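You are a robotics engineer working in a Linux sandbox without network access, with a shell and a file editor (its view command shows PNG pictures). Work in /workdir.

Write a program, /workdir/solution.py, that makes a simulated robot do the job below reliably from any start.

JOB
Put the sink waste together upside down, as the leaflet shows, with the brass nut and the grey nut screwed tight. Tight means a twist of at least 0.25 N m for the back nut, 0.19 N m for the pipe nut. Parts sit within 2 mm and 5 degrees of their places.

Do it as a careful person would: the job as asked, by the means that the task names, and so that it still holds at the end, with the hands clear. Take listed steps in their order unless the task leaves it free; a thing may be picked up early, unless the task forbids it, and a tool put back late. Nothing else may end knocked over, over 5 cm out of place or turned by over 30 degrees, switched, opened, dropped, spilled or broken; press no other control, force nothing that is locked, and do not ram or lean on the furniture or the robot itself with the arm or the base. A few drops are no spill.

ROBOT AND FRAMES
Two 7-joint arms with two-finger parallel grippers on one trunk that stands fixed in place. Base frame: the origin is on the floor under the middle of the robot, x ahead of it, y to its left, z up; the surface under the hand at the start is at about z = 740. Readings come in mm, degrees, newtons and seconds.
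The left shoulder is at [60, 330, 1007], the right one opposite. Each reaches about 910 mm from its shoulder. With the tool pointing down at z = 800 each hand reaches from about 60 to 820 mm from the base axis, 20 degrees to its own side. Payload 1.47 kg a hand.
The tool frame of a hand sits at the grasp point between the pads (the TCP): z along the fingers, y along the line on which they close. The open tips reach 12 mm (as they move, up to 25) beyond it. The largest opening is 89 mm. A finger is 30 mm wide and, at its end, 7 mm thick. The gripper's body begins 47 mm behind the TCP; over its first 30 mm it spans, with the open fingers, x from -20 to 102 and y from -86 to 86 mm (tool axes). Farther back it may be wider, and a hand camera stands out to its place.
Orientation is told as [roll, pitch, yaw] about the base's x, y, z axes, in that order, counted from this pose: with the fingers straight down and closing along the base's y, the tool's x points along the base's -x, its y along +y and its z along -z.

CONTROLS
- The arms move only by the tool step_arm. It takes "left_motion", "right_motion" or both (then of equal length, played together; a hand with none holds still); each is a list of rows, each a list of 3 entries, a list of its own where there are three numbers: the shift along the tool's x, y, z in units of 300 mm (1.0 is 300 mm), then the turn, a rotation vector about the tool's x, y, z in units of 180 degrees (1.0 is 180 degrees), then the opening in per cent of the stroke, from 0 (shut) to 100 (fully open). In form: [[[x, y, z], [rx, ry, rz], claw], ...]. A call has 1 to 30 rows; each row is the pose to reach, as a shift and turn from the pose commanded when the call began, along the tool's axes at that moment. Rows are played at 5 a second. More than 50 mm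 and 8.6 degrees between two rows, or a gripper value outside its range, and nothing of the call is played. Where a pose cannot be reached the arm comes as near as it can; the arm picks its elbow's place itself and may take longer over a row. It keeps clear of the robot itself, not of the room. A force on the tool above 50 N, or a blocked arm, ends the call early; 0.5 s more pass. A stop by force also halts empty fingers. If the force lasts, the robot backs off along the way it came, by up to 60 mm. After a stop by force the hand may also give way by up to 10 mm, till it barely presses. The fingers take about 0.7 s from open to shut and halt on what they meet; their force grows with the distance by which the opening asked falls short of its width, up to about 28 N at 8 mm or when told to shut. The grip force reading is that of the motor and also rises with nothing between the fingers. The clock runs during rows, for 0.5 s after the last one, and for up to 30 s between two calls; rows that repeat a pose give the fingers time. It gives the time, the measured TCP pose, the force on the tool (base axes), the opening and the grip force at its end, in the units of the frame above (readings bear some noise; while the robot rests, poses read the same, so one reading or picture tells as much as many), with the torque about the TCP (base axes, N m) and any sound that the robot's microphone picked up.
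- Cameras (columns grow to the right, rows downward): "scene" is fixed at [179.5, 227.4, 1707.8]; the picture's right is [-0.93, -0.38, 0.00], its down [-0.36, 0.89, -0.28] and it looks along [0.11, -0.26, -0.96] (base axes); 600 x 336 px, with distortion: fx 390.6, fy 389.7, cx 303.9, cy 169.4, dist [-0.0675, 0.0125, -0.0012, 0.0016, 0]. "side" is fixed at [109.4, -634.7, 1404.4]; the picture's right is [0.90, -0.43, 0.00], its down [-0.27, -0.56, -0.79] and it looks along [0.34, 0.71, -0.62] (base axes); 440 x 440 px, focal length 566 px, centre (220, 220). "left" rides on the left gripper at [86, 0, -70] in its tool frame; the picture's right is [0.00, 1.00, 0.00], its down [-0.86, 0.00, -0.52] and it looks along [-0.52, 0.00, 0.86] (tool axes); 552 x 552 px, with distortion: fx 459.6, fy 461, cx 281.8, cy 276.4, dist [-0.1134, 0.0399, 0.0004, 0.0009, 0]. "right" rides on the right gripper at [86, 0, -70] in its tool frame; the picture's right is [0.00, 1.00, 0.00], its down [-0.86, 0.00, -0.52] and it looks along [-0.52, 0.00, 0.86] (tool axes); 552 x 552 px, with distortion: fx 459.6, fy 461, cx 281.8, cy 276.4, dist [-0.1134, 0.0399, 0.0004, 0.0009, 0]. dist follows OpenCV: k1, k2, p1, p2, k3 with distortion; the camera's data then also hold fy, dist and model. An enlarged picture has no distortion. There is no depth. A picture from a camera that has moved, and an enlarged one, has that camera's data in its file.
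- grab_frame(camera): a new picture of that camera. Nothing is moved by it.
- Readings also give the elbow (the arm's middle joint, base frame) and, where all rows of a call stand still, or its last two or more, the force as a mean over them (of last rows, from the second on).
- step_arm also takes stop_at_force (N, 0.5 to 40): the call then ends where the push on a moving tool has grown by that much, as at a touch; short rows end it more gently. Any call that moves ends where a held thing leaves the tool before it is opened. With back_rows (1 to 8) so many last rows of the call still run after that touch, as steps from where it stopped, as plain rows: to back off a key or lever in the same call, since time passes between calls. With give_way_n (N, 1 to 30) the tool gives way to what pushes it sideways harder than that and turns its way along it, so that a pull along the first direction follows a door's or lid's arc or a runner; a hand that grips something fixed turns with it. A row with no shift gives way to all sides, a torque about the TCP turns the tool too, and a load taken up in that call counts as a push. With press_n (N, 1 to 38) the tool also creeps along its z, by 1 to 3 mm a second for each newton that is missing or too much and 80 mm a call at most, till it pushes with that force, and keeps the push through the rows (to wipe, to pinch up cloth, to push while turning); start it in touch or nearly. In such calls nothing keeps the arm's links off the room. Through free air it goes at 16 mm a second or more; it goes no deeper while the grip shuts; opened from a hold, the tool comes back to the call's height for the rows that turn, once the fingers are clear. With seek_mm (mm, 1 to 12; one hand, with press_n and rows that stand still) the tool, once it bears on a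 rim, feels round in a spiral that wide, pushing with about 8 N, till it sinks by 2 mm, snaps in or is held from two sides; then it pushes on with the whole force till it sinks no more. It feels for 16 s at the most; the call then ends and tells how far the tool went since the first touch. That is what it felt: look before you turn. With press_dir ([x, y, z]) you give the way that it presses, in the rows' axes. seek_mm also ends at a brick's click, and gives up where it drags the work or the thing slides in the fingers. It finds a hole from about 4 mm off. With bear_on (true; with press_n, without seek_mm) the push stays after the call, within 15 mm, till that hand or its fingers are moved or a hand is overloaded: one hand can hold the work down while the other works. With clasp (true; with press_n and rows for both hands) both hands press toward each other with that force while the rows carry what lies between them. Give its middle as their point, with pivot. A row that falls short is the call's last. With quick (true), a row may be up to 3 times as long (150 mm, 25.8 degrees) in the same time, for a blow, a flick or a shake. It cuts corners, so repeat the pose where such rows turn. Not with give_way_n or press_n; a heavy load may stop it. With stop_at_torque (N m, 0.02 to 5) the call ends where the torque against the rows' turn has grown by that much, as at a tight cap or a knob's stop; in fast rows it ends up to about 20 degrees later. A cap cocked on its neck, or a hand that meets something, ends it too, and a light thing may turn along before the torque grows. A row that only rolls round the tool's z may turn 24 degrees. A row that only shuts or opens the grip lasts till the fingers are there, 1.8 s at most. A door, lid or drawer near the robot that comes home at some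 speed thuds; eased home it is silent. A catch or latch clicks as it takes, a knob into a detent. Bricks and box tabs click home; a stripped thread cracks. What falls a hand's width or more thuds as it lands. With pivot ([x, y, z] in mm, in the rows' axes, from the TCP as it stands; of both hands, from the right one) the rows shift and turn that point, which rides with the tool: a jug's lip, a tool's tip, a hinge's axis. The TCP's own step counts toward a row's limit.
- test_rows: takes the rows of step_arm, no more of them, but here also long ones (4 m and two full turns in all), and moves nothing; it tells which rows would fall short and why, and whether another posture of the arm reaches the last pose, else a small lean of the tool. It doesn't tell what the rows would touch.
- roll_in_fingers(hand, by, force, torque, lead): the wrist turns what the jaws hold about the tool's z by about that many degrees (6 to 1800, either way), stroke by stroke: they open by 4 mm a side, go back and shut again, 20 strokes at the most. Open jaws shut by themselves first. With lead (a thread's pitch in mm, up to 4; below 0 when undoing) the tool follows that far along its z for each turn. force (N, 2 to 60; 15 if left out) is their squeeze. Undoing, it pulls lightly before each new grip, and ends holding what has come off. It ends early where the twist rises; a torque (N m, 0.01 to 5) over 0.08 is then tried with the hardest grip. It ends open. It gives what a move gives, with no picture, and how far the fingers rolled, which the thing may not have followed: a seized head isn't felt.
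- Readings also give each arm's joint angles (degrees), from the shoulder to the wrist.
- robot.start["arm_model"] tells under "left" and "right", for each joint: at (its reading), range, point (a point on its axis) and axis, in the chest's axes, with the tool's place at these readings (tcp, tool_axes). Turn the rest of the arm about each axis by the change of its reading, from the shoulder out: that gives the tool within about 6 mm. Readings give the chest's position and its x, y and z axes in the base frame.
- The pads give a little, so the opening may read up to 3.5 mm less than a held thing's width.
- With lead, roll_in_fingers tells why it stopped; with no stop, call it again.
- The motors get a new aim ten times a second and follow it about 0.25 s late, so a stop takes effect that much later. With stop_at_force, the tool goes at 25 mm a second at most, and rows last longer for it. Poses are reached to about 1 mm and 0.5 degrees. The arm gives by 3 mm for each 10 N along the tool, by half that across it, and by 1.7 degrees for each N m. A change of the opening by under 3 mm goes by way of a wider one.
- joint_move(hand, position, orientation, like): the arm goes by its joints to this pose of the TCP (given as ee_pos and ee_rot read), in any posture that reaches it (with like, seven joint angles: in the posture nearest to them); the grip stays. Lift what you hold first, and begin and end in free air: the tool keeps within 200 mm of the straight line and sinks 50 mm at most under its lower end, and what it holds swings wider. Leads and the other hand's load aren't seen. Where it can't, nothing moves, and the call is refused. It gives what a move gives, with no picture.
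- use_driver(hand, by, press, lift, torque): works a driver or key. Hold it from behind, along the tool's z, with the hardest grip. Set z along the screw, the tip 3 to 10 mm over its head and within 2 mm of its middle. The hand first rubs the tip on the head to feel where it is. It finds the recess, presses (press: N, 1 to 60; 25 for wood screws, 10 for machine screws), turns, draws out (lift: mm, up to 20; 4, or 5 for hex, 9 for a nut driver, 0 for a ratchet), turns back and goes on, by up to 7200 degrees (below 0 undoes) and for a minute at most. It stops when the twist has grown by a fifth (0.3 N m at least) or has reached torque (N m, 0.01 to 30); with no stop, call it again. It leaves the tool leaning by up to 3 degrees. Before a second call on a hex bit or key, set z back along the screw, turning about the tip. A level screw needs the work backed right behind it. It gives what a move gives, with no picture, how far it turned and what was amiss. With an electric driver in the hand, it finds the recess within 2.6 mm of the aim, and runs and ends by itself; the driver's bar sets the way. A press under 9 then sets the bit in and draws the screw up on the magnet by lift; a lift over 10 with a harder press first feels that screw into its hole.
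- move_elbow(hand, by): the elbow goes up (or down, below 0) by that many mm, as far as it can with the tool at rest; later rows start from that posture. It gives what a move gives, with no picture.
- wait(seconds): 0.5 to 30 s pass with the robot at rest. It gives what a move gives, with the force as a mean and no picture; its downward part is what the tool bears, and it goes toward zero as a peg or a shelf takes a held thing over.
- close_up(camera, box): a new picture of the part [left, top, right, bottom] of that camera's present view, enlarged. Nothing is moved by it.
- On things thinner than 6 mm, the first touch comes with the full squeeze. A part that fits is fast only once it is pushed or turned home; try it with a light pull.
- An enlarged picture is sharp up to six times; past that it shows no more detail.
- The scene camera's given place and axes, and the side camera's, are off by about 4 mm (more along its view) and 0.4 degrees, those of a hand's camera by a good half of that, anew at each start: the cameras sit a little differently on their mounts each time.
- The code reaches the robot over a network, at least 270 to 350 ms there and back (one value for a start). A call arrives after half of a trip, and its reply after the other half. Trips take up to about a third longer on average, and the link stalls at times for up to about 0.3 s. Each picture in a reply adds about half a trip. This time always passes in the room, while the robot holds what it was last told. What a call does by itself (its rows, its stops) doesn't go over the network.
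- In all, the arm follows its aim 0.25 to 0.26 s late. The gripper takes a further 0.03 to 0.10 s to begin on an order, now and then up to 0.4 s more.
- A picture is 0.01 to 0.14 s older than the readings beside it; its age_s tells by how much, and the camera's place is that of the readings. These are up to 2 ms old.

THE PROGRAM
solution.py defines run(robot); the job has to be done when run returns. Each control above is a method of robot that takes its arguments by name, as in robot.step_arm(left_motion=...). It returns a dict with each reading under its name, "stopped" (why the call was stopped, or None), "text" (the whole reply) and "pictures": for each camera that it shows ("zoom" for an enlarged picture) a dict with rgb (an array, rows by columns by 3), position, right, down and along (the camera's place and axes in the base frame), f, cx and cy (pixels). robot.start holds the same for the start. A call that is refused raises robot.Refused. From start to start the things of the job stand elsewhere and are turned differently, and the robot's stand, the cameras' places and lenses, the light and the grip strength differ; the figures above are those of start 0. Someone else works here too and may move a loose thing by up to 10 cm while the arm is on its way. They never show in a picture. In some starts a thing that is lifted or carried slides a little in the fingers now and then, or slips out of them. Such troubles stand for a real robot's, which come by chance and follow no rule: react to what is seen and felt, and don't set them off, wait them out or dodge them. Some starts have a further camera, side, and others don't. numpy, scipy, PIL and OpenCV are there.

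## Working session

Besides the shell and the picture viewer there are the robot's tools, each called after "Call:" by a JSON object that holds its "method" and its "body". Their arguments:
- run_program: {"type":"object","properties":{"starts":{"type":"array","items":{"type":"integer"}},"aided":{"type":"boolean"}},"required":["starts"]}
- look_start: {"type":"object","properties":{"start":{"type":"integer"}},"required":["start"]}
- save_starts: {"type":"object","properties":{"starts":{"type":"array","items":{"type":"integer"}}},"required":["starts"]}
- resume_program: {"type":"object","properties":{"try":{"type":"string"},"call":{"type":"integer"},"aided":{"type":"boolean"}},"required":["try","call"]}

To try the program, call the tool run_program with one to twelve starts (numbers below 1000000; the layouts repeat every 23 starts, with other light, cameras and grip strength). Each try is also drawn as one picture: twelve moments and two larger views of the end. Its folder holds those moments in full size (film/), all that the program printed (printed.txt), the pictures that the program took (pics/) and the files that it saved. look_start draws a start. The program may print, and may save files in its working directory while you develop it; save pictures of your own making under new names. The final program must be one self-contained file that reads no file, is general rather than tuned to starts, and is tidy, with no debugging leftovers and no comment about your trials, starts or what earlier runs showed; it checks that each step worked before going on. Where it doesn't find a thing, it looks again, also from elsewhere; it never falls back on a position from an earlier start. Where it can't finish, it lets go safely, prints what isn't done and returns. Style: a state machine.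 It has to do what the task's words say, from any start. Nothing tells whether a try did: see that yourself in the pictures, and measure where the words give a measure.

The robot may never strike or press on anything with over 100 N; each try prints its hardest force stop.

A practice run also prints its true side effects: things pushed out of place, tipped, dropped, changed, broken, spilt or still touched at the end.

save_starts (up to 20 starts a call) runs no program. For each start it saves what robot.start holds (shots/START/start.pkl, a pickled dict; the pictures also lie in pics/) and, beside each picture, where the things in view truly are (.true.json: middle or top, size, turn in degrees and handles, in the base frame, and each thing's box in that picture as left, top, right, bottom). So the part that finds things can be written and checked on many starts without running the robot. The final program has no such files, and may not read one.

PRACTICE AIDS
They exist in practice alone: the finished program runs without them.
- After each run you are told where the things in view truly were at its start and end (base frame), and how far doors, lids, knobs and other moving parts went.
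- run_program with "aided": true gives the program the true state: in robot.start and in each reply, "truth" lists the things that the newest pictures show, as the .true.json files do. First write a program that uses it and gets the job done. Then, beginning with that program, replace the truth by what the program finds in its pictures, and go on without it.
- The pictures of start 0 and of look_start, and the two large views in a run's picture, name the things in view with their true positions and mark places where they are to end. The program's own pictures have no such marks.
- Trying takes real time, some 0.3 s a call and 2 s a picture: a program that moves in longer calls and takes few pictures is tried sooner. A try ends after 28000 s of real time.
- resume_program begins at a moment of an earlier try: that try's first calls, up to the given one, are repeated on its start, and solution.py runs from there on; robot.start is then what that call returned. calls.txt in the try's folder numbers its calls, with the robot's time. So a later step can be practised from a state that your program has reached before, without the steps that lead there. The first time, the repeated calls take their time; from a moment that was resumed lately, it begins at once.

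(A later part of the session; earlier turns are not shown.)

```bash
cd /workdir && cat src/e_room.py
```

```text
# ---------------------------------------------------------------- the room

TABLE_MIDDLE = np.array([470.0, 0.0, 740.0])
BOARD_HEIGHT = 8.0
BAR_HALF = np.array([46.0, 9.0])
TALLEST = BOARD_HEIGHT + PIPE.height
TRUNK = 130.0


class Room:
    """What is known of the table: the parts, the board, the bars under the washers and the leaflet."""

    def __init__(self):
        self.poses, self.last_seen, self.stack = {}, {}, [WASTE]
        self.board, self.bars, self.leaflet = None, {}, None

    @property
    def foot(self):
        return self.poses[WASTE].p

    @property
    def table(self):
        return self.foot[2] - BOARD_HEIGHT if WASTE in self.poses else TABLE_MIDDLE[2]

    @property
    def ceiling(self):
        """A height that no part reaches."""
        return max([self.table + TALLEST] + [part.highest(pose) for part, pose in self.poses.items()])

    @property
    def anchor(self):
        """The part of the stack that the next part goes over or into."""
        return [part for part in self.stack if part in (WASTE, SEAL, PIPE)][-1]

    @property
    def marker(self):
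        """The part by which the stack is known."""
        return BACK_NUT if BACK_NUT in self.stack else WASTE

    @property
    def missing(self):
        return [part for part in PARTS if part not in self.stack]

    @property
    def mouth(self):
        return self.anchor.top(self.poses[self.anchor])

    def others(self, *skip):
        return [(part, pose) for part, pose in self.poses.items() if part not in skip]

    def stacked(self, *skip, shift=0):
        return [(part, self.poses[part].shifted(shift)) for part in self.stack if part not in skip]

    def landing(self, part):
        """Where a part comes to rest when it is put on the stack."""
        return Pose.along(self.foot + UP * (THREADS[part].start if part in THREADS else part.seat))

    def note(self, part, pose):
        """Notes where a loose part is. A washer lies flat on the board or the table, or at first on its bar."""
        upright, washer = abs(pose.z[2]) > np.cos(np.radians(4)), part in WASHERS
        pose = part.centred(part.middle(pose), UP * np.sign(pose.z[2])) if upright else pose
        if washer and pose.p[2] > self.foot[2] + 4:
            if part not in self.last_seen:
                self.bars[part] = pose.p
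        elif washer and upright:
            pose = pose.at_height(self.foot[2] if pose.p[2] > self.table + BOARD_HEIGHT / 2 else self.table)
        self.poses[part] = self.last_seen[part] = pose

    def move_stack(self, point):
        """Notes that the stack's axis goes through this point."""
        self.poses.update(self.stacked(shift=flat(point - self.foot)))

    def floor(self, points):
        """The height of the table, the board or a bar under each point; until they are seen, of what may be there."""
        if not self.board:
            return np.full(len(points), self.table + TALLEST)
        level = np.full(len(points), self.table)
        bars = [Block(Pose(top, self.board.top.R), BAR_HALF) for top in self.bars.values()]
        for top, half in [self.board] + bars:
            level[(np.abs(top.to_local(points)[:, :2]) < half + 2).all(1)] = top.p[2]
        return level

    def headroom(self, points):
        return (points[:, 2] - self.floor(points)).min()

    def clearance(self, points, skip=()):
        """How far the points keep from the parts and the leaflet."""
        gaps = [part.distance(pose, points) for part, pose in self.others(*skip)]
        if self.leaflet:
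            gaps.append(self.leaflet.to_local(points)[:, 2].min() - 6)
        return min(gaps, default=np.inf)

    def crowding(self, tool, gaps=(FULL_GAP,), skip=()):
        """A cost for the hand being there: near things, near the trunk, or low beyond the board's ends."""
        points = tool.to_world(hand_skin(*gaps))
        headroom = self.headroom(points)
        clearance = self.clearance(points, skip) if headroom > 0.9 else 0
        if clearance < 1.5:
            return np.inf
        cost = (max(14 - clearance, 0) / 6) ** 2 + max(3 - headroom, 0) / 2 + max(TRUNK - points[:, 0].min(), 0) / 10
        if self.board:
            beyond = np.abs(self.board.top.to_local(points)[:, 1]) - self.board.half[1] - 10
            cost += max(np.minimum(beyond, self.table + 70 - points[:, 2]).max(), 0) / 6
        return cost

    def before_leaflet(self, point, margin=-25):
        return not self.leaflet or self.leaflet.to_local(point)[2] > margin

    def possible(self, part, pose):
        """Whether a part can be there: not in the table, the air, another part or the leaflet's drawings.

        One that stands steeply on its rim needs another part to lean on.
        """
        steep = abs(pose.z[2]) < 0.8 and (part in WASHERS or abs(pose.z[2]) > 0.33)
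        gap = min((other.distance(there, part.points(pose)) for other, there in self.others(part)), default=99)
        return (-15 < part.lowest(pose) - self.table < 60 and self.before_leaflet(part.middle(pose), 8)
                and gap > -5 and (gap < 10 or not steep))


# ---------------------------------------------------------------- planning

HOVER = 20.0

Choice = namedtuple('Choice', 'cost arm tool joints')
NO_CHOICE = Choice(np.inf, None, None, None)


def cheapest(choices):
    return min(choices, key=lambda choice: choice.cost, default=NO_CHOICE)


def drawn_back(tool):
    """Where a hand waits and looks before it goes round a part of the stack."""
    return tool.shifted(UP * 50 - 65 * flat(tool.z))


def drawn_in(arm, tool):
    """The pose, or one nearby, that the arm reaches while it keeps well off the other shoulder."""
    for shift, goal in product(range(0, 181, 30), (TABLE_MIDDLE, arm.chain.shoulder)):
        near = tool.shifted(unit(flat(goal - tool.p)) * shift)
        apart = np.linalg.norm(flat(near.p - arm.chain.shoulder * [1, -1, 1]))
        if apart > 300 and arm.chain.posture(near) is not None:
            return near
    return tool


def stance(part, grip):
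    """The pose in which a held part is let go over a floor at height 0: as near upright as the hand allows."""
    hand = grip.to_world(hand_skin(*part.gaps))
    for tilt in range(0, 181, 4):
        pose = IDENTITY.turned(unit(cross(grip.z, -UP)) * tilt, UP * part.height / 2)
        lowest = min(pose.to_world(hand)[:, 2].min() - 1.5, part.lowest(pose))
        if part.lowest(pose) - lowest < 7:
            break
    return pose.shifted(-UP * lowest)


def feasible(choice, task):
    if choice.cost == np.inf:
        raise Trouble(f'there is no way to {task}')
    return choice


class Planner:
    """Chooses the arm and the pose of the hand for looking, picking up, putting down and screwing.

    doubt adds chance to the costs, so that what has failed is not tried the same way again.
    """

    def __init__(self, room):
        self.room, self.doubt, self.dice = room, 0.0, np.random.default_rng(0)

    def choice(self, arm, tool, cost):
        joints = arm.chain.posture(tool) if cost < np.inf else None
        return Choice(cost + arm.chain.strain(joints) + 8 * arm.balks_near(tool), arm, tool, joints)

    def chance(self):
        return self.doubt * self.dice.random()

    def nearest(self, choices):
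        """The best choice, counting the way to it from where its arm is."""
        return cheapest(choice._replace(cost=choice.cost + choice.arm.effort(choice.joints) + self.chance())
                        for choice in choices if choice.cost < np.inf)

    def vantage(self, arms, point, pitch, distance):
        """A pose from which a camera looks at the point."""
        tools = [(arm, arm.facing(point, tool_axes(yaw, pitch), distance)) for arm in arms for yaw in range(0, 360, 30)]
        choices = (self.choice(arm, tool, self.room.crowding(tool)) for arm, tool in tools)
        return feasible(self.nearest(choices), 'look at the place')

    def lift(self, part, grip):
        """How far above its landing the part must be let go, for the hand to keep off the stack."""
        points = (self.room.landing(part) @ grip).to_world(hand_skin(*part.gaps))
        margin = 3 if PIPE in self.room.stack else 0.9
        for lift in range(part.drop[0], part.drop[1] + 1):
            if all(other.distance(pose, points + UP * lift) > margin for other, pose in self.room.stacked()):
                return lift
        return np.inf

    def placings(self, arm, part, grip, foot, rise):
        """The ways to stand the held part upright on that foot, coming down from so much higher."""
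        skip = self.room.stack + [part]
        tools = [Pose(foot, turn(UP * yaw)) @ grip for yaw in range(0, 360, 15)]
        lows = [self.choice(arm, tool, self.room.crowding(tool, part.gaps, skip)) for tool in tools]
        highs = [self.choice(arm, low.tool.shifted(UP * rise), low.cost) for low in lows]
        return [low._replace(cost=high.cost) for low, high in zip(lows, highs) if high.cost < np.inf]

    def fittings(self, arm, part, grip):
        """The ways to put the held part on the stack."""
        lift, room = self.lift(part, grip), self.room
        if lift == np.inf:
            return []
        foot = room.landing(part).p + UP * lift
        return self.placings(arm, part, grip, foot, room.mouth[2] + HOVER - foot[2])

    def hover(self, fitting, part, grip):
        """A pose over the stack from which the camera sees the stack's mouth past the held part."""
        room, arm = self.room, fitting.arm
        above = fitting.tool.shifted(UP * (room.mouth[2] + HOVER - (fitting.tool @ grip.inverse()).p[2]))
        rim = room.mouth + ring(17)
        back = unit(flat(room.mouth - above.to_world(CAMERA.p)))

        def cost(shift):
            tool = above.shifted(shift)
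            hidden = 1 - arm.lens.moved(tool, part.width).shows(rim, [(part, tool @ grip.inverse())]).mean()
            crowding = room.crowding(tool, part.gaps, room.stack)
            return 10 * max(hidden, 0.2) + np.linalg.norm(shift) / 20 + crowding + self.chance()

        shifts = [back * out + UP * up for out in (-15, 0, 15, 30, 45) for up in (0, 20, 40)]
        return above.shifted(min(shifts, key=cost))

    def grips(self, part):
        """The ways to close round a part with the fingers level: cost, height, pitch and the tool's pose."""
        pose = self.room.poses[part]
        pose = Pose(pose.p, pose.R @ turn(UP * azimuth(pose.R[2])))
        heights, pitches = part.grips, (0, 10, -10, 20, -20, 30, -30, 45, -45)
        if pose.z[2] < -0.5:
            heights, pitches = (part.height - 16, part.height - 19), (-115, -125, -135)
        elif pose.z[2] < 0.5 or part is PIPE:
            pitches = range(-60, 106, 15)
        for rank, height in enumerate(heights):
            for pitch, yaw in product(pitches, range(0, 360, 15)):
                tool = pose @ part.grip(height, yaw, pitch)
                slant, askew = angle_between(tool.z, -UP), abs(tool.R[2, 1])
                if askew > 0.14 or slant > 68:
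                    continue
                if part.distance(pose, tool.to_world(hand_skin(part.opening))) > 3:
                    cost = rank / 2 + (pitch / (45 if part is PIPE else 14)) ** 2 + (slant / 50) ** 2 + 5 * askew
                    yield cost + self.room.crowding(tool, part.gaps, [part]) + self.chance(), height, pitch, tool

    def pick(self, arms, part):
        """The best way to take a part; one from which it has to be set down and taken anew comes last."""
        found, fittings = NO_CHOICE, {}
        for cost, height, pitch, tool in sorted(self.grips(part), key=lambda grip: grip[0]):
            if cost >= found.cost:
                break
            grip = part.grip(height, 0, pitch)
            detour = 15 + angle_between(stance(part, grip).z, UP)
            for arm in arms:
                choice = self.choice(arm, tool, cost)
                if choice.cost >= found.cost or arm.chain.posture(tool.shifted(UP * 120)) is None:
                    continue
                if (arm, height, pitch) not in fittings:
                    fittings[arm, height, pitch] = self.fittings(arm, part, grip)
                onward = [way.cost + effort(way.joints, choice.joints) for way in fittings[arm, height, pitch]]
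                total = choice.cost + min(onward + [detour]) + arm.effort(choice.joints) / 2
                found = cheapest([found, choice._replace(cost=total)])
        return found

    def free_spot(self, arms, arm, part, grip):
        """A way to set the held part down on the board, where both arms reach it if that can be."""
        top, half = self.room.board
        spots = [top.to_world(np.array([x, y, 0]))
                 for x in np.linspace(-1, 1, 5) * (half[0] - 40) for y in np.linspace(-1, 1, 13) * (half[1] - 40)]
        costs = []
        for spot in spots:
            rim = spot + np.vstack([ring(part.radius + 22), ring(0, 1)]) + UP
            gap = self.room.clearance(rim, [part]) if self.room.floor(rim).max() <= spot[2] else 0
            reach = max(np.linalg.norm(flat(spot - other.chain.shoulder)) for other in arms)
            costs.append(reach / 50 + max(30 - gap, 0) / 10 + self.chance() if gap > 0 else np.inf)
        for k in np.argsort(costs)[:min(12, np.isfinite(costs).sum())]:
            choice = self.nearest(way._replace(cost=way.cost + self.room.crowding(way.tool, part.gaps, [part]))
                                  for way in self.placings(arm, part, stance(part, grip) @ grip, spots[k], HOVER))
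            if choice.cost < np.inf:
                return choice
        raise Trouble(f'there is no room to set the {part.name} down')

    def stroke(self, arms, nut):
        """The best start for turning a nut clockwise, and the angle through which the hand can turn from it."""
        thread, found = THREADS[nut], (NO_CHOICE, 0)
        tools = [self.room.poses[nut] @ nut.grip(thread.grip, yaw, thread.pitch) for yaw in range(360, 0, -10)]
        costs = [self.room.crowding(tool, nut.gaps, self.room.stack) for tool in tools]
        for arm in arms:
            stretch = max(np.linalg.norm(flat(self.room.foot - arm.chain.shoulder)) - 560, 0) / 30
            ways = [self.choice(arm, tool, cost + stretch) for tool, cost in zip(tools, costs)] * 2
            for first in range(len(tools)):
                worst = ways[first].cost
                waiting = self.choice(arm, drawn_back(tools[first]), 0 if worst < np.inf else worst)
                if waiting.cost == np.inf:
                    continue
                start = waiting.cost + self.chance() + arm.effort(waiting.joints) / 2
                for count in range(1, 25):
                    before, way = ways[first + count - 1:first + count + 1]
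                    worst = max(worst, way.cost)
                    if worst == np.inf or np.abs(way.joints - before.joints).max() > 30:
                        break
                    if count >= 4 and start + worst + 40 / count < found[0].cost:
                        found = ways[first]._replace(cost=start + worst + 40 / count), 10 * count
        return feasible(found[0], f'turn the {nut.name}'), found[1]

    def route(self, arm, target, skin, least, swing_over):
        """The poses above the two ends of a way between which the hand, given as points, passes everything.

        The hand keeps above the height least, and goes by its joints if it is to swing over.
        """
        room, ends = self.room, (arm.aim, target)
        lows = [end.to_world(skin)[:, 2].min() for end in ends]
        for level in least + np.arange(0, 260, 15):
            start, end = (end.shifted(UP * max(level - low, 0)) for end, low in zip(ends, lows))
            end = drawn_in(arm, end) if swing_over else end
            last = arm.chain.posture(end)
            if last is None:
                break
            way = [start] + start.towards(end, 15, 8)
            if swing_over:
                first = arm.chain.posture(start)
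                first = arm.joints if first is None or effort(first, arm.joints) > 0.6 else first
                way = [arm.chain.forward(joints)[0] for joints in np.linspace(first, last, 12)[1:]]
            points = np.vstack([pose.to_world(skin) for pose in way])
            if min(room.headroom(points), room.clearance(points)) > (25 if swing_over else 15):
                return start, end
        raise Trouble(f'the {arm.side} arm has no clear way')

    def low_route(self, arm, target, skin):
        """A way for a hand and its load, given as points, that is no higher than it must be: a part may slip."""
        room, start = self.room, arm.aim
        thirds = zip(np.linspace(start.p, target.p, 4), np.linspace(arm.joints, arm.chain.posture(target), 4))
        corners = [start, *[Pose(p, arm.chain.forward(joints)[0].R) for p, joints in thirds][1:3], target]
        way, heights = sum((a.towards(b, 18, 7) for a, b in zip(corners, corners[1:])), [start, start]), []
        for pose in way:
            points = pose.to_world(skin)
            rises = room.table + 40 - points[:, 2].min() + np.arange(0, 240, 8)
            rise = next((rise for rise in rises if room.clearance(points + UP * rise) > 12), None)
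            if rise is None:
                raise Trouble(f'the {arm.side} arm has no clear way')
            heights.append(pose.p[2] + rise)
        heights = np.r_[start.p[2], maximum_filter1d(heights, 3), target.p[2]]
        heights = np.minimum(np.maximum.accumulate(heights), np.maximum.accumulate(heights[::-1])[::-1])
        return [pose.at_height(z) for pose, z in zip(way, heights[1:])]
```

```bash
cd /workdir && cat src/c_vision.py
```

```text
# ---------------------------------------------------------------- pictures

class View:
    """A picture from a hand's camera, with the pose of the camera and of the fingers before it."""

    def __init__(self, picture, hand, gap, mount):
        self.rgb = picture['rgb']
        self.tones = np.sqrt(self.rgb.astype(np.float32) + 4) * 16
        axes = Rotation.from_matrix(np.c_[picture['right'], picture['down'], picture['along']]).as_matrix()
        self.camera = hand @ mount @ hand.inverse() @ Pose(np.array(picture['position'], float), axes)
        self.hand, self.fingers = hand, finger_boxes(gap)
        self.focal = np.array([picture['f'], picture.get('fy', picture['f'])], float)
        self.centre = np.array([picture['cx'], picture['cy']], float)
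        self.distortion = picture.get('dist', np.zeros(5))
        self.plans = {}

    def moved(self, hand, gap):
        """The same camera with the hand elsewhere, for telling what it would see."""
        view = copy.copy(self)
        view.camera, view.hand, view.fingers = hand @ self.hand.inverse() @ self.camera, hand, finger_boxes(gap)
        return view

    @property
    def eye(self):
        return self.camera.p

    def rays(self, pixels):
        flat_pixels = (np.array(pixels) - self.centre) / self.focal
        ideal = cv2.undistortPoints(flat_pixels[:, None], np.eye(3), np.array(self.distortion, float))[:, 0]
        return unit(np.c_[ideal, np.ones(len(ideal))] @ self.camera.R.T)

    def project(self, points):
        q = self.camera.to_local(points)
        x, y = np.moveaxis(q[..., :2] / np.maximum(q[..., 2:], 1.0), -1, 0)
        k1, k2, p1, p2, k3 = self.distortion
        r2 = np.minimum(x * x + y * y, 1.5)
        gain = 1 + r2 * (k1 + r2 * (k2 + r2 * k3))
        return np.stack([x * gain + 2 * p1 * x * y + p2 * (r2 + 2 * x * x),
                         y * gain + p1 * (r2 + 2 * y * y) + 2 * p2 * x * y], -1) * self.focal + self.centre

    def scale(self, point):
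        """Pixels per mm at a point."""
        return self.focal[0] / max(self.camera.to_local(point)[2], 20.0)

    def shows(self, points, others=()):
        """Which points are in the picture and hidden neither by the fingers nor by the other parts."""
        pixels = self.project(points)
        seen = ((pixels > 2) & (pixels < np.array(self.rgb.shape[1::-1]) - 3)).all(-1)
        eye = self.hand.to_local(self.eye)
        rays = self.hand.to_local(points) - eye + 1e-6
        pace = np.moveaxis(1 / rays, -1, 0).astype(np.float32)
        for low, high in self.fingers:
            a, b = ([side * k for side, k in zip((corner - eye).tolist(), pace)] for corner in (low - 0.8, high + 0.8))
            seen &= np.minimum(a, b).max(0) > np.minimum(np.maximum(a, b).min(0), 1.0)
        for part, pose in others:
            seen[seen] = ~part.hides(pose.to_local(points[seen]), pose.to_local(self.eye))
        return seen

    def sample(self, image, pixels):
        pixels = pixels.astype(np.float32)
        return cv2.remap(image, pixels[..., 0], pixels[..., 1], cv2.INTER_LINEAR, borderMode=cv2.BORDER_REPLICATE)

    def plan(self, level):
        """The picture laid on the level plane at that height, in cells of 2 mm.

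        Gives the cells' places, their colours, which of them are seen and the edges in 8 directions.
        """
        if level not in self.plans:
            drop = self.eye[2] - level
            middle = self.eye + self.camera.z * drop / max(-self.camera.z[2], 0.5)
            steps = np.arange(-2 * int(0.4 * drop + 25), 2 * int(0.4 * drop + 25))
            grid = np.dstack(np.meshgrid(middle[0] + steps, middle[1] + steps, [level])).astype(np.float32)
            pixels = self.project(grid)
            blur = max(0.4 * self.scale(middle), 0.3)
            tones = cv2.GaussianBlur(self.sample(cv2.GaussianBlur(self.tones, None, blur), pixels), None, 0.6)
            dx, dy = (cv2.Sobel(tones, cv2.CV_32F, k, 1 - k, scale=0.125) for k in (1, 0))
            xx, yy, xy = (dx * dx).sum(2), (dy * dy).sum(2), (dx * dy).sum(2)
            weight = 1 / (xx + yy + 36)
            cells = grid[::2, ::2]
            seen = self.shows(cells)
            edges = []
            for twice in np.arange(8) * np.pi / 4:
                along = ((yy - xx) * np.cos(twice) - 2 * xy * np.sin(twice)) * weight
                edges.append(cv2.dilate(np.maximum(along, 0).astype(np.float32) ** 3, np.ones((3, 3)))[::2, ::2] * seen)
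            edges = np.array(edges)
            self.plans[level] = cells, self.sample(self.rgb, pixels[::2, ::2]), seen, edges - np.roll(edges, 4, 0) / 2
        return self.plans[level]


def shades(rgb):
    r, g, b = np.moveaxis(np.log(rgb.astype(np.float32) + 6), -1, 0)
    return np.stack([r - g, b - g, np.maximum(np.maximum(r, g), b)], -1)


def likeness(part, rgb):
    """From 0 to 1: how well these colours suit the part."""
    return 1 / (1 + ((((shades(rgb) - part.colour[0]) / part.colour[1]) ** 2).sum(-1) / 2) ** 2)


def measure(view, part, pose, span, others):
    """Looks across each edge of the part for edges in the picture, up to span mm away.

    Gives their offsets in mm, their strengths, the change of offset with a shift of each point,
    the points, and their places and directions in the picture.
    """
    points, tangents, _ = part.sketch(pose, view.eye)
    seen = view.shows(points, others)
    points, tangents = points[seen], tangents[seen]
    if len(points) < 20:
        return None
    scale, pixels = view.scale(part.middle(pose)), view.project(points)
    along = unit(view.project(points + 0.1 * tangents) - pixels)
    normal = along[:, ::-1] * [-1, 1]
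    step = 0.5 if span * scale < 12 else 1.0
    reach = np.ceil(span * scale / step) + 4
    offsets = np.arange(-reach, reach + 1) * step
    lines = pixels[:, None] + offsets[:, None] * normal[:, None]
    profile = sum(view.sample(view.tones, lines + k * scale * along[:, None]) for k in (-0.6, -0.2, 0.2, 0.6)) / 4
    profile = cv2.GaussianBlur(profile, (5, 1), 0.5 / step, sigmaY=0.01)
    slope = np.linalg.norm(profile[:, 2:] - profile[:, :-2], axis=2) / (2 * step)
    before, here, after = slope[:, :-2], slope[:, 1:-1], slope[:, 2:]
    peak = (here > before) & (here >= after)
    where = (offsets[2:-2] + peak * step / 2 * (before - after) / np.minimum(before - 2 * here + after, -1e-6)) / scale
    strength = peak * here ** 2 / (here ** 2 + 25)
    best = np.argsort(-strength, axis=1)[:, :6]
    change = np.stack([((view.project(points + 0.1 * e) - pixels) * normal).sum(1) for e in np.eye(3)], 1)
    return (np.take_along_axis(where, best, 1), np.take_along_axis(strength, best, 1), change / (0.1 * scale),
            points, pixels / scale, along)


def all_round(support, places, along):
    """The mean support that edges have in a picture; less if one half of them lacks it.

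    Edges that fall on the same place or run the same way count for less.
    """
    sector = (np.round(np.arctan2(along[:, 1], along[:, 0]) * 6 / np.pi) % 6).astype(int)
    _, cell, crowd = np.unique(np.round(places / 2) @ [1, 1000], return_inverse=True, return_counts=True)
    weight = 1 / np.sqrt(np.bincount(sector)[sector]) / crowd[cell]
    halves = (places - np.average(places, 0, weight)) @ ring(1, 12)[:, :2].T > 0
    return min(np.average(support, 0, weight), 2 * (support * weight @ halves / (weight @ halves + 1e-9)).min())


# What a fit may change: the place on the level, the height as well, or the tilt as well.
SLIDING, RISING, TILTING = 2, 3, 5


def fit(view, part, pose, spans, others, freedom):
    """Moves the part until its edges lie on those of the picture. Gives the pose and a score from 0 to 1."""
    for span in spans:
        found = measure(view, part, pose, span, others)
        if not found:
            return pose, 0.0
        where, strength, change, points, places, along = found
        middle = part.middle(pose)
        tilts = np.cross(points - middle, change) @ pose.R[:, :2] / 25
        jacobian = np.c_[change, tilts] * (np.arange(5) < freedom)
        damping = np.eye(5) * len(points) * 1e-4 * span ** 3
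        move = np.zeros(5)
        for sigma in np.geomspace(span / 2, max(0.15, span / 8), 12):
            error = where - (jacobian @ move)[:, None]
            weight = strength * np.exp(-0.5 * (error / sigma) ** 2)
            normal = (jacobian.T * weight.sum(1)) @ jacobian + damping
            move += np.linalg.solve(normal, jacobian.T @ (weight * error).sum(1) - damping @ move)
        pose = part.centred(middle + move[:3], turn(np.degrees(pose.R[:, :2] @ move[3:] / 25)) @ pose.z)
    sigma = max(0.25, 0.6 / view.scale(middle))
    return pose, all_round((strength * np.exp(-0.5 * (error / sigma) ** 2)).max(1), places, along)


def colour_match(view, part, pose, others):
    """From 0 to 1: how well the colours where the part is in sight suit it."""
    faces = part.sketch(pose, view.eye)[2]
    faces = faces[view.shows(faces, others)]
    return likeness(part, view.sample(view.rgb, view.project(faces)[None])).mean() if len(faces) else 0.0


def in_sight(view, part, pose, others=()):
    """The share of the part's near side that a picture shows."""
    return view.shows(part.sketch(pose, view.eye)[2], others).mean()


def leaning(*tilts):
    """Axes all round, for pairs of a tilt and a count."""
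    return [turn(vector) @ UP for tilt, count in tilts for vector in ring(tilt, count)]


STANDING = leaning((0, 1))
PROPPED = leaning((0, 1), (13, 6), (26, 12))
STEEP = leaning((56, 24), (42, 18), (70, 24))
LYING = leaning((93, 48))
OVERTURNED = [-axis for axis in PROPPED]


def search(view, part, axes, ground, count, region=lambda point: True, possible=lambda pose: True):
    """The poses in a picture that look most like the part resting with one of these axes."""
    rise = -part.lowest(part.centred(np.zeros(3), axes[0]))
    level = 5 * round((ground + rise) / 5)
    cells, rgb, seen, edges = view.plan(level)
    size, rim, colour = int(np.clip(750 / rise, 16, 40)), 45, likeness(part, rgb) * seen
    layers = np.concatenate([edges / 90, colour[None] / 60]).astype(np.float32)
    layers = np.pad(layers, ((0, 0), (rim, rim + size), (rim, rim + size)))
    windows = np.lib.stride_tricks.sliding_window_view(layers, (size, size), (1, 2))
    busy = cv2.blur(np.maximum(edges, 0).max(0), (35, 35)) * cv2.blur(colour, (35, 35))
    hits, chosen = [], []
    for i, j in product(range(0, len(cells), size), repeat=2):
        middle = cells[i, j] + [size, size, 0]
        if busy[i:i + size, j:j + size].max() < 0.004 or not region(middle):
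            continue
        for axis in axes:
            points, tangents, faces = part.sketch(part.centred(middle, axis), view.eye)
            rays = np.vstack([spread(points, 90), spread(faces, 40), spread(points + tangents, 90)]) - view.eye
            marks = (view.eye + rays * (level - view.eye[2]) / rays[:, 2:] - middle)[:, :2]
            run = marks[130:] - marks[:90]
            layer = np.r_[np.round(np.arctan2(run[:, 1], run[:, 0]) * 8 / np.pi).astype(int) % 8, [8] * 40]
            dj, di = np.clip(np.round(marks[:130] / 2), -rim, rim).astype(int).T + rim
            score = windows[layer, i + di, j + dj].sum(0)
            down, right = np.unravel_index(score.argmax(), score.shape)
            hits.append((score.max(), cells[i, j] + [2 * right, 2 * down, 0], axis))
    for score, middle, axis in sorted(hits, key=lambda hit: -hit[0]):
        if len(chosen) == count or score < 0.3:
            break
        pose = part.centred(middle, axis)
        if all(np.linalg.norm(middle - part.middle(other)) > 12 for other in chosen) and possible(pose):
            chosen.append(pose)
    return chosen


def solve_mount(sightings):
    """The small shift and turn of a hand's camera that brings its sightings of one point together.

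    Each sighting is a pose of the hand and the point as seen from there. Gives the correction,
    in the tool's frame, the point, and the largest miss across the line of sight that is left.
    """
    rows, values = [np.c_[np.diag([0.02] * 3 + [10.0] * 3), np.zeros((6, 3))]], [np.zeros(6)]
    for hand, point in sightings:
        sight = hand.to_local(point) - CAMERA.p
        weight = swing(UP, hand.R @ sight).T * [[1], [1], [0.08]]
        rows.append(weight @ np.c_[hand.R, hand.R @ np.cross(np.eye(3), sight).T, -np.eye(3)])
        values.append(-weight @ point)
    rows, values = np.vstack(rows), np.concatenate(values)
    x = np.linalg.lstsq(rows, values, rcond=None)[0]
    R = turn(np.degrees(x[3:6]))
    return Pose(CAMERA.p + x[:3] - R @ CAMERA.p, R), x[6:], np.abs(rows @ x - values)[6:].max()


LIKELY, SEEN, CLEAR, SHARP = 0.25, 0.4, 0.6, 0.72

Sighting = namedtuple('Sighting', 'pose score')
Block = namedtuple('Block', 'top half')


def judge(view, part, pose, spans, others, freedom):
    """Fits the part if the picture takes in enough of it; the score is for edges and colour together."""
    if in_sight(view, part, pose) < 0.5:
        return Sighting(pose, 0.0)
    pose, score = fit(view, part, pose, spans, others, freedom)
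    return Sighting(pose, score * min(1.0, colour_match(view, part, pose, others) / 0.5))


def best(sightings):
    return max(sightings, key=lambda sighting: sighting.score, default=Sighting(None, 0.0))


def best_of(view, part, poses, others=(), freedom=TILTING):
    """The best fit that can be had from these rough poses."""
    freedom = min(freedom, RISING) if part is WASTE else freedom
    tries = sorted((judge(view, part, pose, (4, 2.5), others, freedom) for pose in poses), key=lambda one: -one.score)
    return best(judge(view, part, one.pose, (2, 1.5, 1), others, freedom) for one in tries[:3] if one.score > 0.1)


def refine(view, part, pose, others=(), rounds=3):
    """Fits from near a pose. While the fit is poor it tries other tilts, then other distances too."""
    level = abs(pose.z[2]) < 0.6
    rest = unit(flat(pose.z)) if level else UP * np.sign(pose.z[2])
    axes = [rest] + [swing(UP, rest) @ axis for axis in leaning((5 if part is PIPE else 18, 6 * (part is not WASTE)))]
    sight = unit(part.middle(pose) - view.eye)
    ends = [rest, -rest] if level else [rest]
    found = best_of(view, part, [pose] + [part.centred(part.middle(pose), end) for end in ends], others)
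    if rounds > 1 and found.score < SHARP:
        start, pivot = found.pose or pose, part.height * (0.5 if level else pose.z[2] > 0)
        poses = [Pose.along(start.p + (start.z - axis) * pivot, axis) for axis in axes]
        found = best([found, best_of(view, part, poses, others)])
    if rounds > 2 and found.score < CLEAR:
        poses = [part.centred(part.middle(pose) + sight * far, axis) for axis in axes for far in (-7, 0, 7)]
        found = best([found, best_of(view, part, poses, others)])
    return found


def triangulate(a, b):
    """Points of the room that two pictures both show."""
    sift = cv2.SIFT_create()
    (marks_a, codes_a), (marks_b, codes_b) = (sift.detectAndCompute(view.rgb.max(2), None) for view in (a, b))
    if min(len(marks_a), len(marks_b)) < 10:
        return np.zeros((0, 3))
    pairs = [m for m, n in cv2.BFMatcher().knnMatch(codes_a, codes_b, k=2) if m.distance < 0.75 * n.distance]
    if not pairs:
        return np.zeros((0, 3))
    u, v = a.rays([marks_a[m.queryIdx].pt for m in pairs]), b.rays([marks_b[m.trainIdx].pt for m in pairs])
    normal, base = np.cross(u, v), b.eye - a.eye
    depth = (np.cross(base, v) * normal).sum(1) / np.maximum((normal ** 2).sum(1), 1e-9)
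    return (a.eye + u * depth[:, None])[(np.abs(unit(normal) @ base) < 3) & (depth > 100) & (depth < 700)]


def plane_through(points, eye):
    """The plane on which most of the points lie, with its z toward the eye, or None."""
    if len(points) < 25:
        return None
    triples = points[np.random.default_rng(0).integers(len(points), size=(400, 3))]
    on = max((np.abs((points - p) @ (unit(cross(q - p, r - p)) + 1e-9)) < 2 for p, q, r in triples
              if np.linalg.norm(cross(q - p, r - p)) > 100), key=np.sum, default=[])
    if np.sum(on) < 25:
        return None
    middle = points[on].mean(0)
    normal = np.linalg.svd(points[on] - middle)[2][2]
    return Pose.along(middle, normal * np.sign(normal @ (eye - middle)))


def board_round(foot, views):
    """The middle, the axes and the half sizes of the plain rectangle on which the waste stands."""
    plans = [view.plan(round(foot[2]))[:3] for view in views]
    places = np.vstack([cells[seen] for cells, _, seen in plans])[:, :2] - foot[:2]
    hues = np.vstack([shades(rgb[seen])[:, :2] for _, rgb, seen in plans])
    hue = np.median(hues[np.abs(np.hypot(*places.T) - 55) < 10], axis=0)
    alike, seen = np.zeros((2, 500, 500))
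    cell = tuple(np.clip(np.round(places / 2).astype(int) + 250, 0, 499).T)
    np.add.at(alike, cell, np.linalg.norm(hues - hue, axis=1) < 0.17)
    np.add.at(seen, cell, 1)
    mask = cv2.morphologyEx((alike > 0.5 * seen).astype(np.uint8), cv2.MORPH_OPEN, np.ones((12, 12)))
    _, labels, sizes, _ = cv2.connectedComponentsWithStats(mask)
    if len(sizes) < 2:
        return None
    inside = (np.argwhere(labels == 1 + sizes[1:, 4].argmax()) - 250.5) * 2
    middle, sides, angle = cv2.minAreaRect(inside.astype(np.float32))
    axes = turn(UP * (angle + 90 * (sides[0] > sides[1])))
    return Block(Pose(foot + np.r_[middle, 0], axes), np.sort(sides) / 2 + 1)
```

```bash
cd /workdir && cat dev/dbg.py dev/exp_drop.py dev/brief.sh dev/build.sh; ls runs/036_start150 | head -30
```

```text
# ---- debug layer
import time as _time, pickle as _pickle
np.set_printoptions(precision=1,suppress=True,linewidth=220)
_call=Link.call
_D={'n':0,'truth':{},'views':0,'depth':0}
CAP=1700
class _Cap(BaseException): pass
def _brief(s):
    import re
    s=re.sub(r'stopped in row (\d+) \(\w+ hand\): ',r'STOP\1 ',s); s=re.sub('; the commanded pose.*','',s)
    return s.replace('the torque grew by the amount asked','TORQUE').replace('the force on the tool changed by as much as was asked','TOUCH')
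def call(self,control,**kw):
    if self.readings['t']>CAP: raise _Cap()
    try: st=_call(self,control,**kw)
    except Trouble:
        print('REFUSED',control,{k:np.round(v) if k!='hand' else v for k,v in kw.items() if 'motion' not in k}); raise
    r=self.readings
    h=kw.get('hand') or ('left' if 'left_motion' in kw else 'right' if 'right_motion' in kw else None)
    if h is None: return st
    n=len(kw.get(h+'_motion',[]))
    print(f"      {h[0]} {control[:5]}{n} t{r['t']}",r[h+'_ee_pos'],r[h+'_ee_rot'],'F',r.get(h+'_mean force',r[h+'_contact_force']),'T',r[h+'_wrist_torque'],'g',r[h+'_finger_gap'],r[h+'_grasp_force'],'q',[int(q) for q in r[h+'_joint angles']],_brief(r['stopped'] or ''),[l for l in r['text'].split('\n') if not l.startswith(('left_','right_','chest','t:','stopped')) and 'joints allow' not in l and 'stops so far' not in l] or '',' '.join(f'{k[-6:]}={v:.2f}' for k,v in kw.items() if k in ('press_n','seek_mm','stop_at_torque','stop_at_force')),flush=True)
    return st
Link.call=call
_look=Arm.look
def look(self,*a,**k):
    v=_look(self,*a,**k); _D['views']+=1; v.number=_D['views']
    try: _pickle.dump(dict(rgb=cv2.imencode('.png',v.rgb)[1],camera=tuple(v.camera),hand=tuple(v.hand),fingers=v.fingers,focal=v.focal,centre=v.centre,distortion=v.distortion,truth=dict(_D['truth'])),open(f'v{v.number:03d}.pkl','wb'))
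    except Exception as e: print('no save',e)
    return v
Arm.look=look
def _wrapfit(name):
    f=globals()[name]
    def g(view,part,*a,**k):
        _D['depth']+=1; s=f(view,part,*a,**k); _D['depth']-=1
        if _D['depth']==0 and k.get('rounds')!=1:
            t=_D['truth'].get(part.name); m=part.middle(s.pose) if s.pose else None
            print(f"    SEE v{getattr(view,'number',0)} {part.name} {s.score:.2f}",m,s.pose and 'tilt %.1f'%angle_between(s.pose.z,UP),('err %s tilt %s'%(m-t['centre'],t.get('tilt'))) if t and s.pose else '',flush=True)
            try: _pickle.dump((part.name,s.pose and tuple(s.pose),[(p.name,tuple(q)) for p,q in (a[1] if len(a)>1 else [])],[tuple(q) for q in (a[0] if isinstance(a[0],list) else [a[0]])]),open(f"v{view.number:03d}.fit",'ab'))
            except Exception as e: pass
        return s
    globals()[name]=g
_wrapfit('refine'); _wrapfit('best_of')
def _wrapstate(name):
    f=getattr(Job,name)
    def g(self,*a,**k):
        print(f"STATE {name} {self.part and self.part.name} t{self.link.readings['t']} cpu{_time.process_time():.0f}",flush=True); return f(self,*a,**k)
    setattr(Job,name,g)
for _n in 'clear_view find_waste calibrate find_leaflet survey find_part approach grasp align insert check set_down find_stack reach_nut screw tighten check_nut shake_down make_room finish recover give_up turn_over'.split():
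    if hasattr(Job,_n): _wrapstate(_n)
_sm=solve_mount
def solve_mount(s):
    r=_sm(s); print('    MOUNT',len(s),r[0].p,rotvec(r[0].R)*10,r[1],'miss %.2f'%r[2]); return r
class _Spy:
    def __init__(self,robot): self.r=robot
    def __getattr__(self,n):
        f=getattr(self.r,n)
        if n not in ('grab_frame','close_up'): return f
        def g(**k):
            r=f(**k); _D['truth']={t['name']:t for t in r.get('truth',[])}; return r
        return g
def _setup(job): pass
#EXP
def run(robot):
    job=Job(_Spy(robot)); _setup(job)
    try: job.run()
    except _Cap: print('TIME CAP')
    print(' '*2500); print('END t',job.link.readings['t'],'stack',len(job.room.stack),'tight',len(job.tight))

CAP=1900
def _setup(job):
    rng=np.random.default_rng(int(abs(job.link.readings['left_ee_pos'][0]*1000+job.link.readings['right_ee_pos'][1]*77)))
    _D['rng']=rng; k=rng.permutation(8)
    _D['drop']=[PARTS[1+i] for i in k[:4]]
    _D['flip']=[p for p in (PARTS[1+i] for i in k[4:]) if p not in (RUBBER,FIBRE,PIPE)]
    _D['flips']=0
    print('EXP drops',[p.name for p in _D['drop']],'flips',[p.name for p in _D['flip']])
_carry=Job.carry
def _cr(self,target):
    arm,part=self.arm,self.part
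    if part in _D['drop']:
        _D['drop'].remove(part)
        way=self.plan.low_route(arm,target,np.vstack([hand_skin(part.width),part.points(self.grip.inverse())]))
        rows=sum((a.towards(b,30,8) for a,b in zip([arm.aim]+way,way)),[])
        k=int(_D['rng'].integers(len(rows)//2,len(rows)+1))
        arm.follow(rows[:k]); print('EXP DROP',part.name,'row',k,'of',len(rows),'height %.0f'%(part.lowest(arm.pose@self.grip.inverse())-748))
        arm.follow([part.opening],1); arm.follow([0],1)
        raise Trouble('dropped on purpose')
    return _carry(self,target)
Job.carry=_cr
_approach=Job.approach
def _ap(self):
    part,room=self.part,self.room; pose=room.poses[part]
    if part in _D['flip'] and _D['flips']<1 and pose.z[2]>0.999 and np.linalg.norm(flat(pose.p-room.foot))>40:
        _D['flip'].remove(part)
        pose=pose.at_height(room.foot[2] if pose.p[2]>room.table+4 else room.table)
        room.poses[part]=part.centred(part.middle(pose),-UP)
        choice=self.plan.pick(self.arms,part)
        if choice.cost==np.inf:
            print('EXP no way to flip',part.name); room.poses[part]=pose; return _approach(self)
        print('EXP FLIP',part.name,choice.arm.side,choice.tool.p,choice.tool.z*10,choice.joints); _D['flips']+=1
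        try: self.travel(choice.arm,choice.tool.shifted(UP*45),part.opening); self.tool=choice.tool; self.grasp()
        except Trouble:
            room.poses[part]=pose; raise
        return self.set_down
    return _approach(self)
Job.approach=_ap
# brief.sh run  : states, setbacks, experiments
grep -v "^      [lr] \|^ *$" runs/$1/printed.txt | awk '/STATE approach/{on=1} on||/EXP/' | cut -c1-${2:-150}
cd /workdir
if [ "$1" = clean ]; then cat src/*.py > solution.py
elif [ -n "$1" ]; then (cat src/*.py; sed -e "/^#EXP/r $1" dev/dbg.py) > solution.py
else cat src/*.py dev/dbg.py > solution.py; fi
python -m py_compile solution.py && wc -l solution.py
calls.txt
film.png
printed.txt
solution.py
v001.pkl
v002.fit
v002.pkl
v003.fit
v003.pkl
v004.fit
v004.pkl
v005.fit
v005.pkl
v006.fit
v006.pkl
v007.fit
v007.pkl
v008.fit
v008.pkl
v009.fit
v009.pkl
v010.fit
v010.pkl
v011.fit
v011.pkl
v012.fit
v012.pkl
v013.fit
v013.pkl
v014.fit
```

```bash
cd /workdir && grep -n -i "drop\|Setback" runs/036_start150/printed.txt | head -40; wc runs/036_start150/printed.txt
```

```text
1:EXP drops ['tail pipe', 'trap nut', 'pipe nut', 'rubber washer'] flips ['collar seal', 'cone seal', 'back nut']
76:EXP DROP rubber washer row 10 of 15 height 64
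79:Setback: dropped on purpose
275:EXP DROP tail pipe row 8 of 16 height 30
278:Setback: dropped on purpose
373:Setback: the stack is not where it was
397:Setback: the stack is not where it was
439:Setback: the stack is not where it was
462:Setback: the stack is not where it was
485:Setback: the stack is not where it was
525:Setback: the stack is not where it was
548:Setback: the stack is not where it was
571:Setback: the stack is not where it was
610:Setback: the stack is not where it was
634:Setback: the stack is not where it was
  647 10302 58858 runs/036_start150/printed.txt
```

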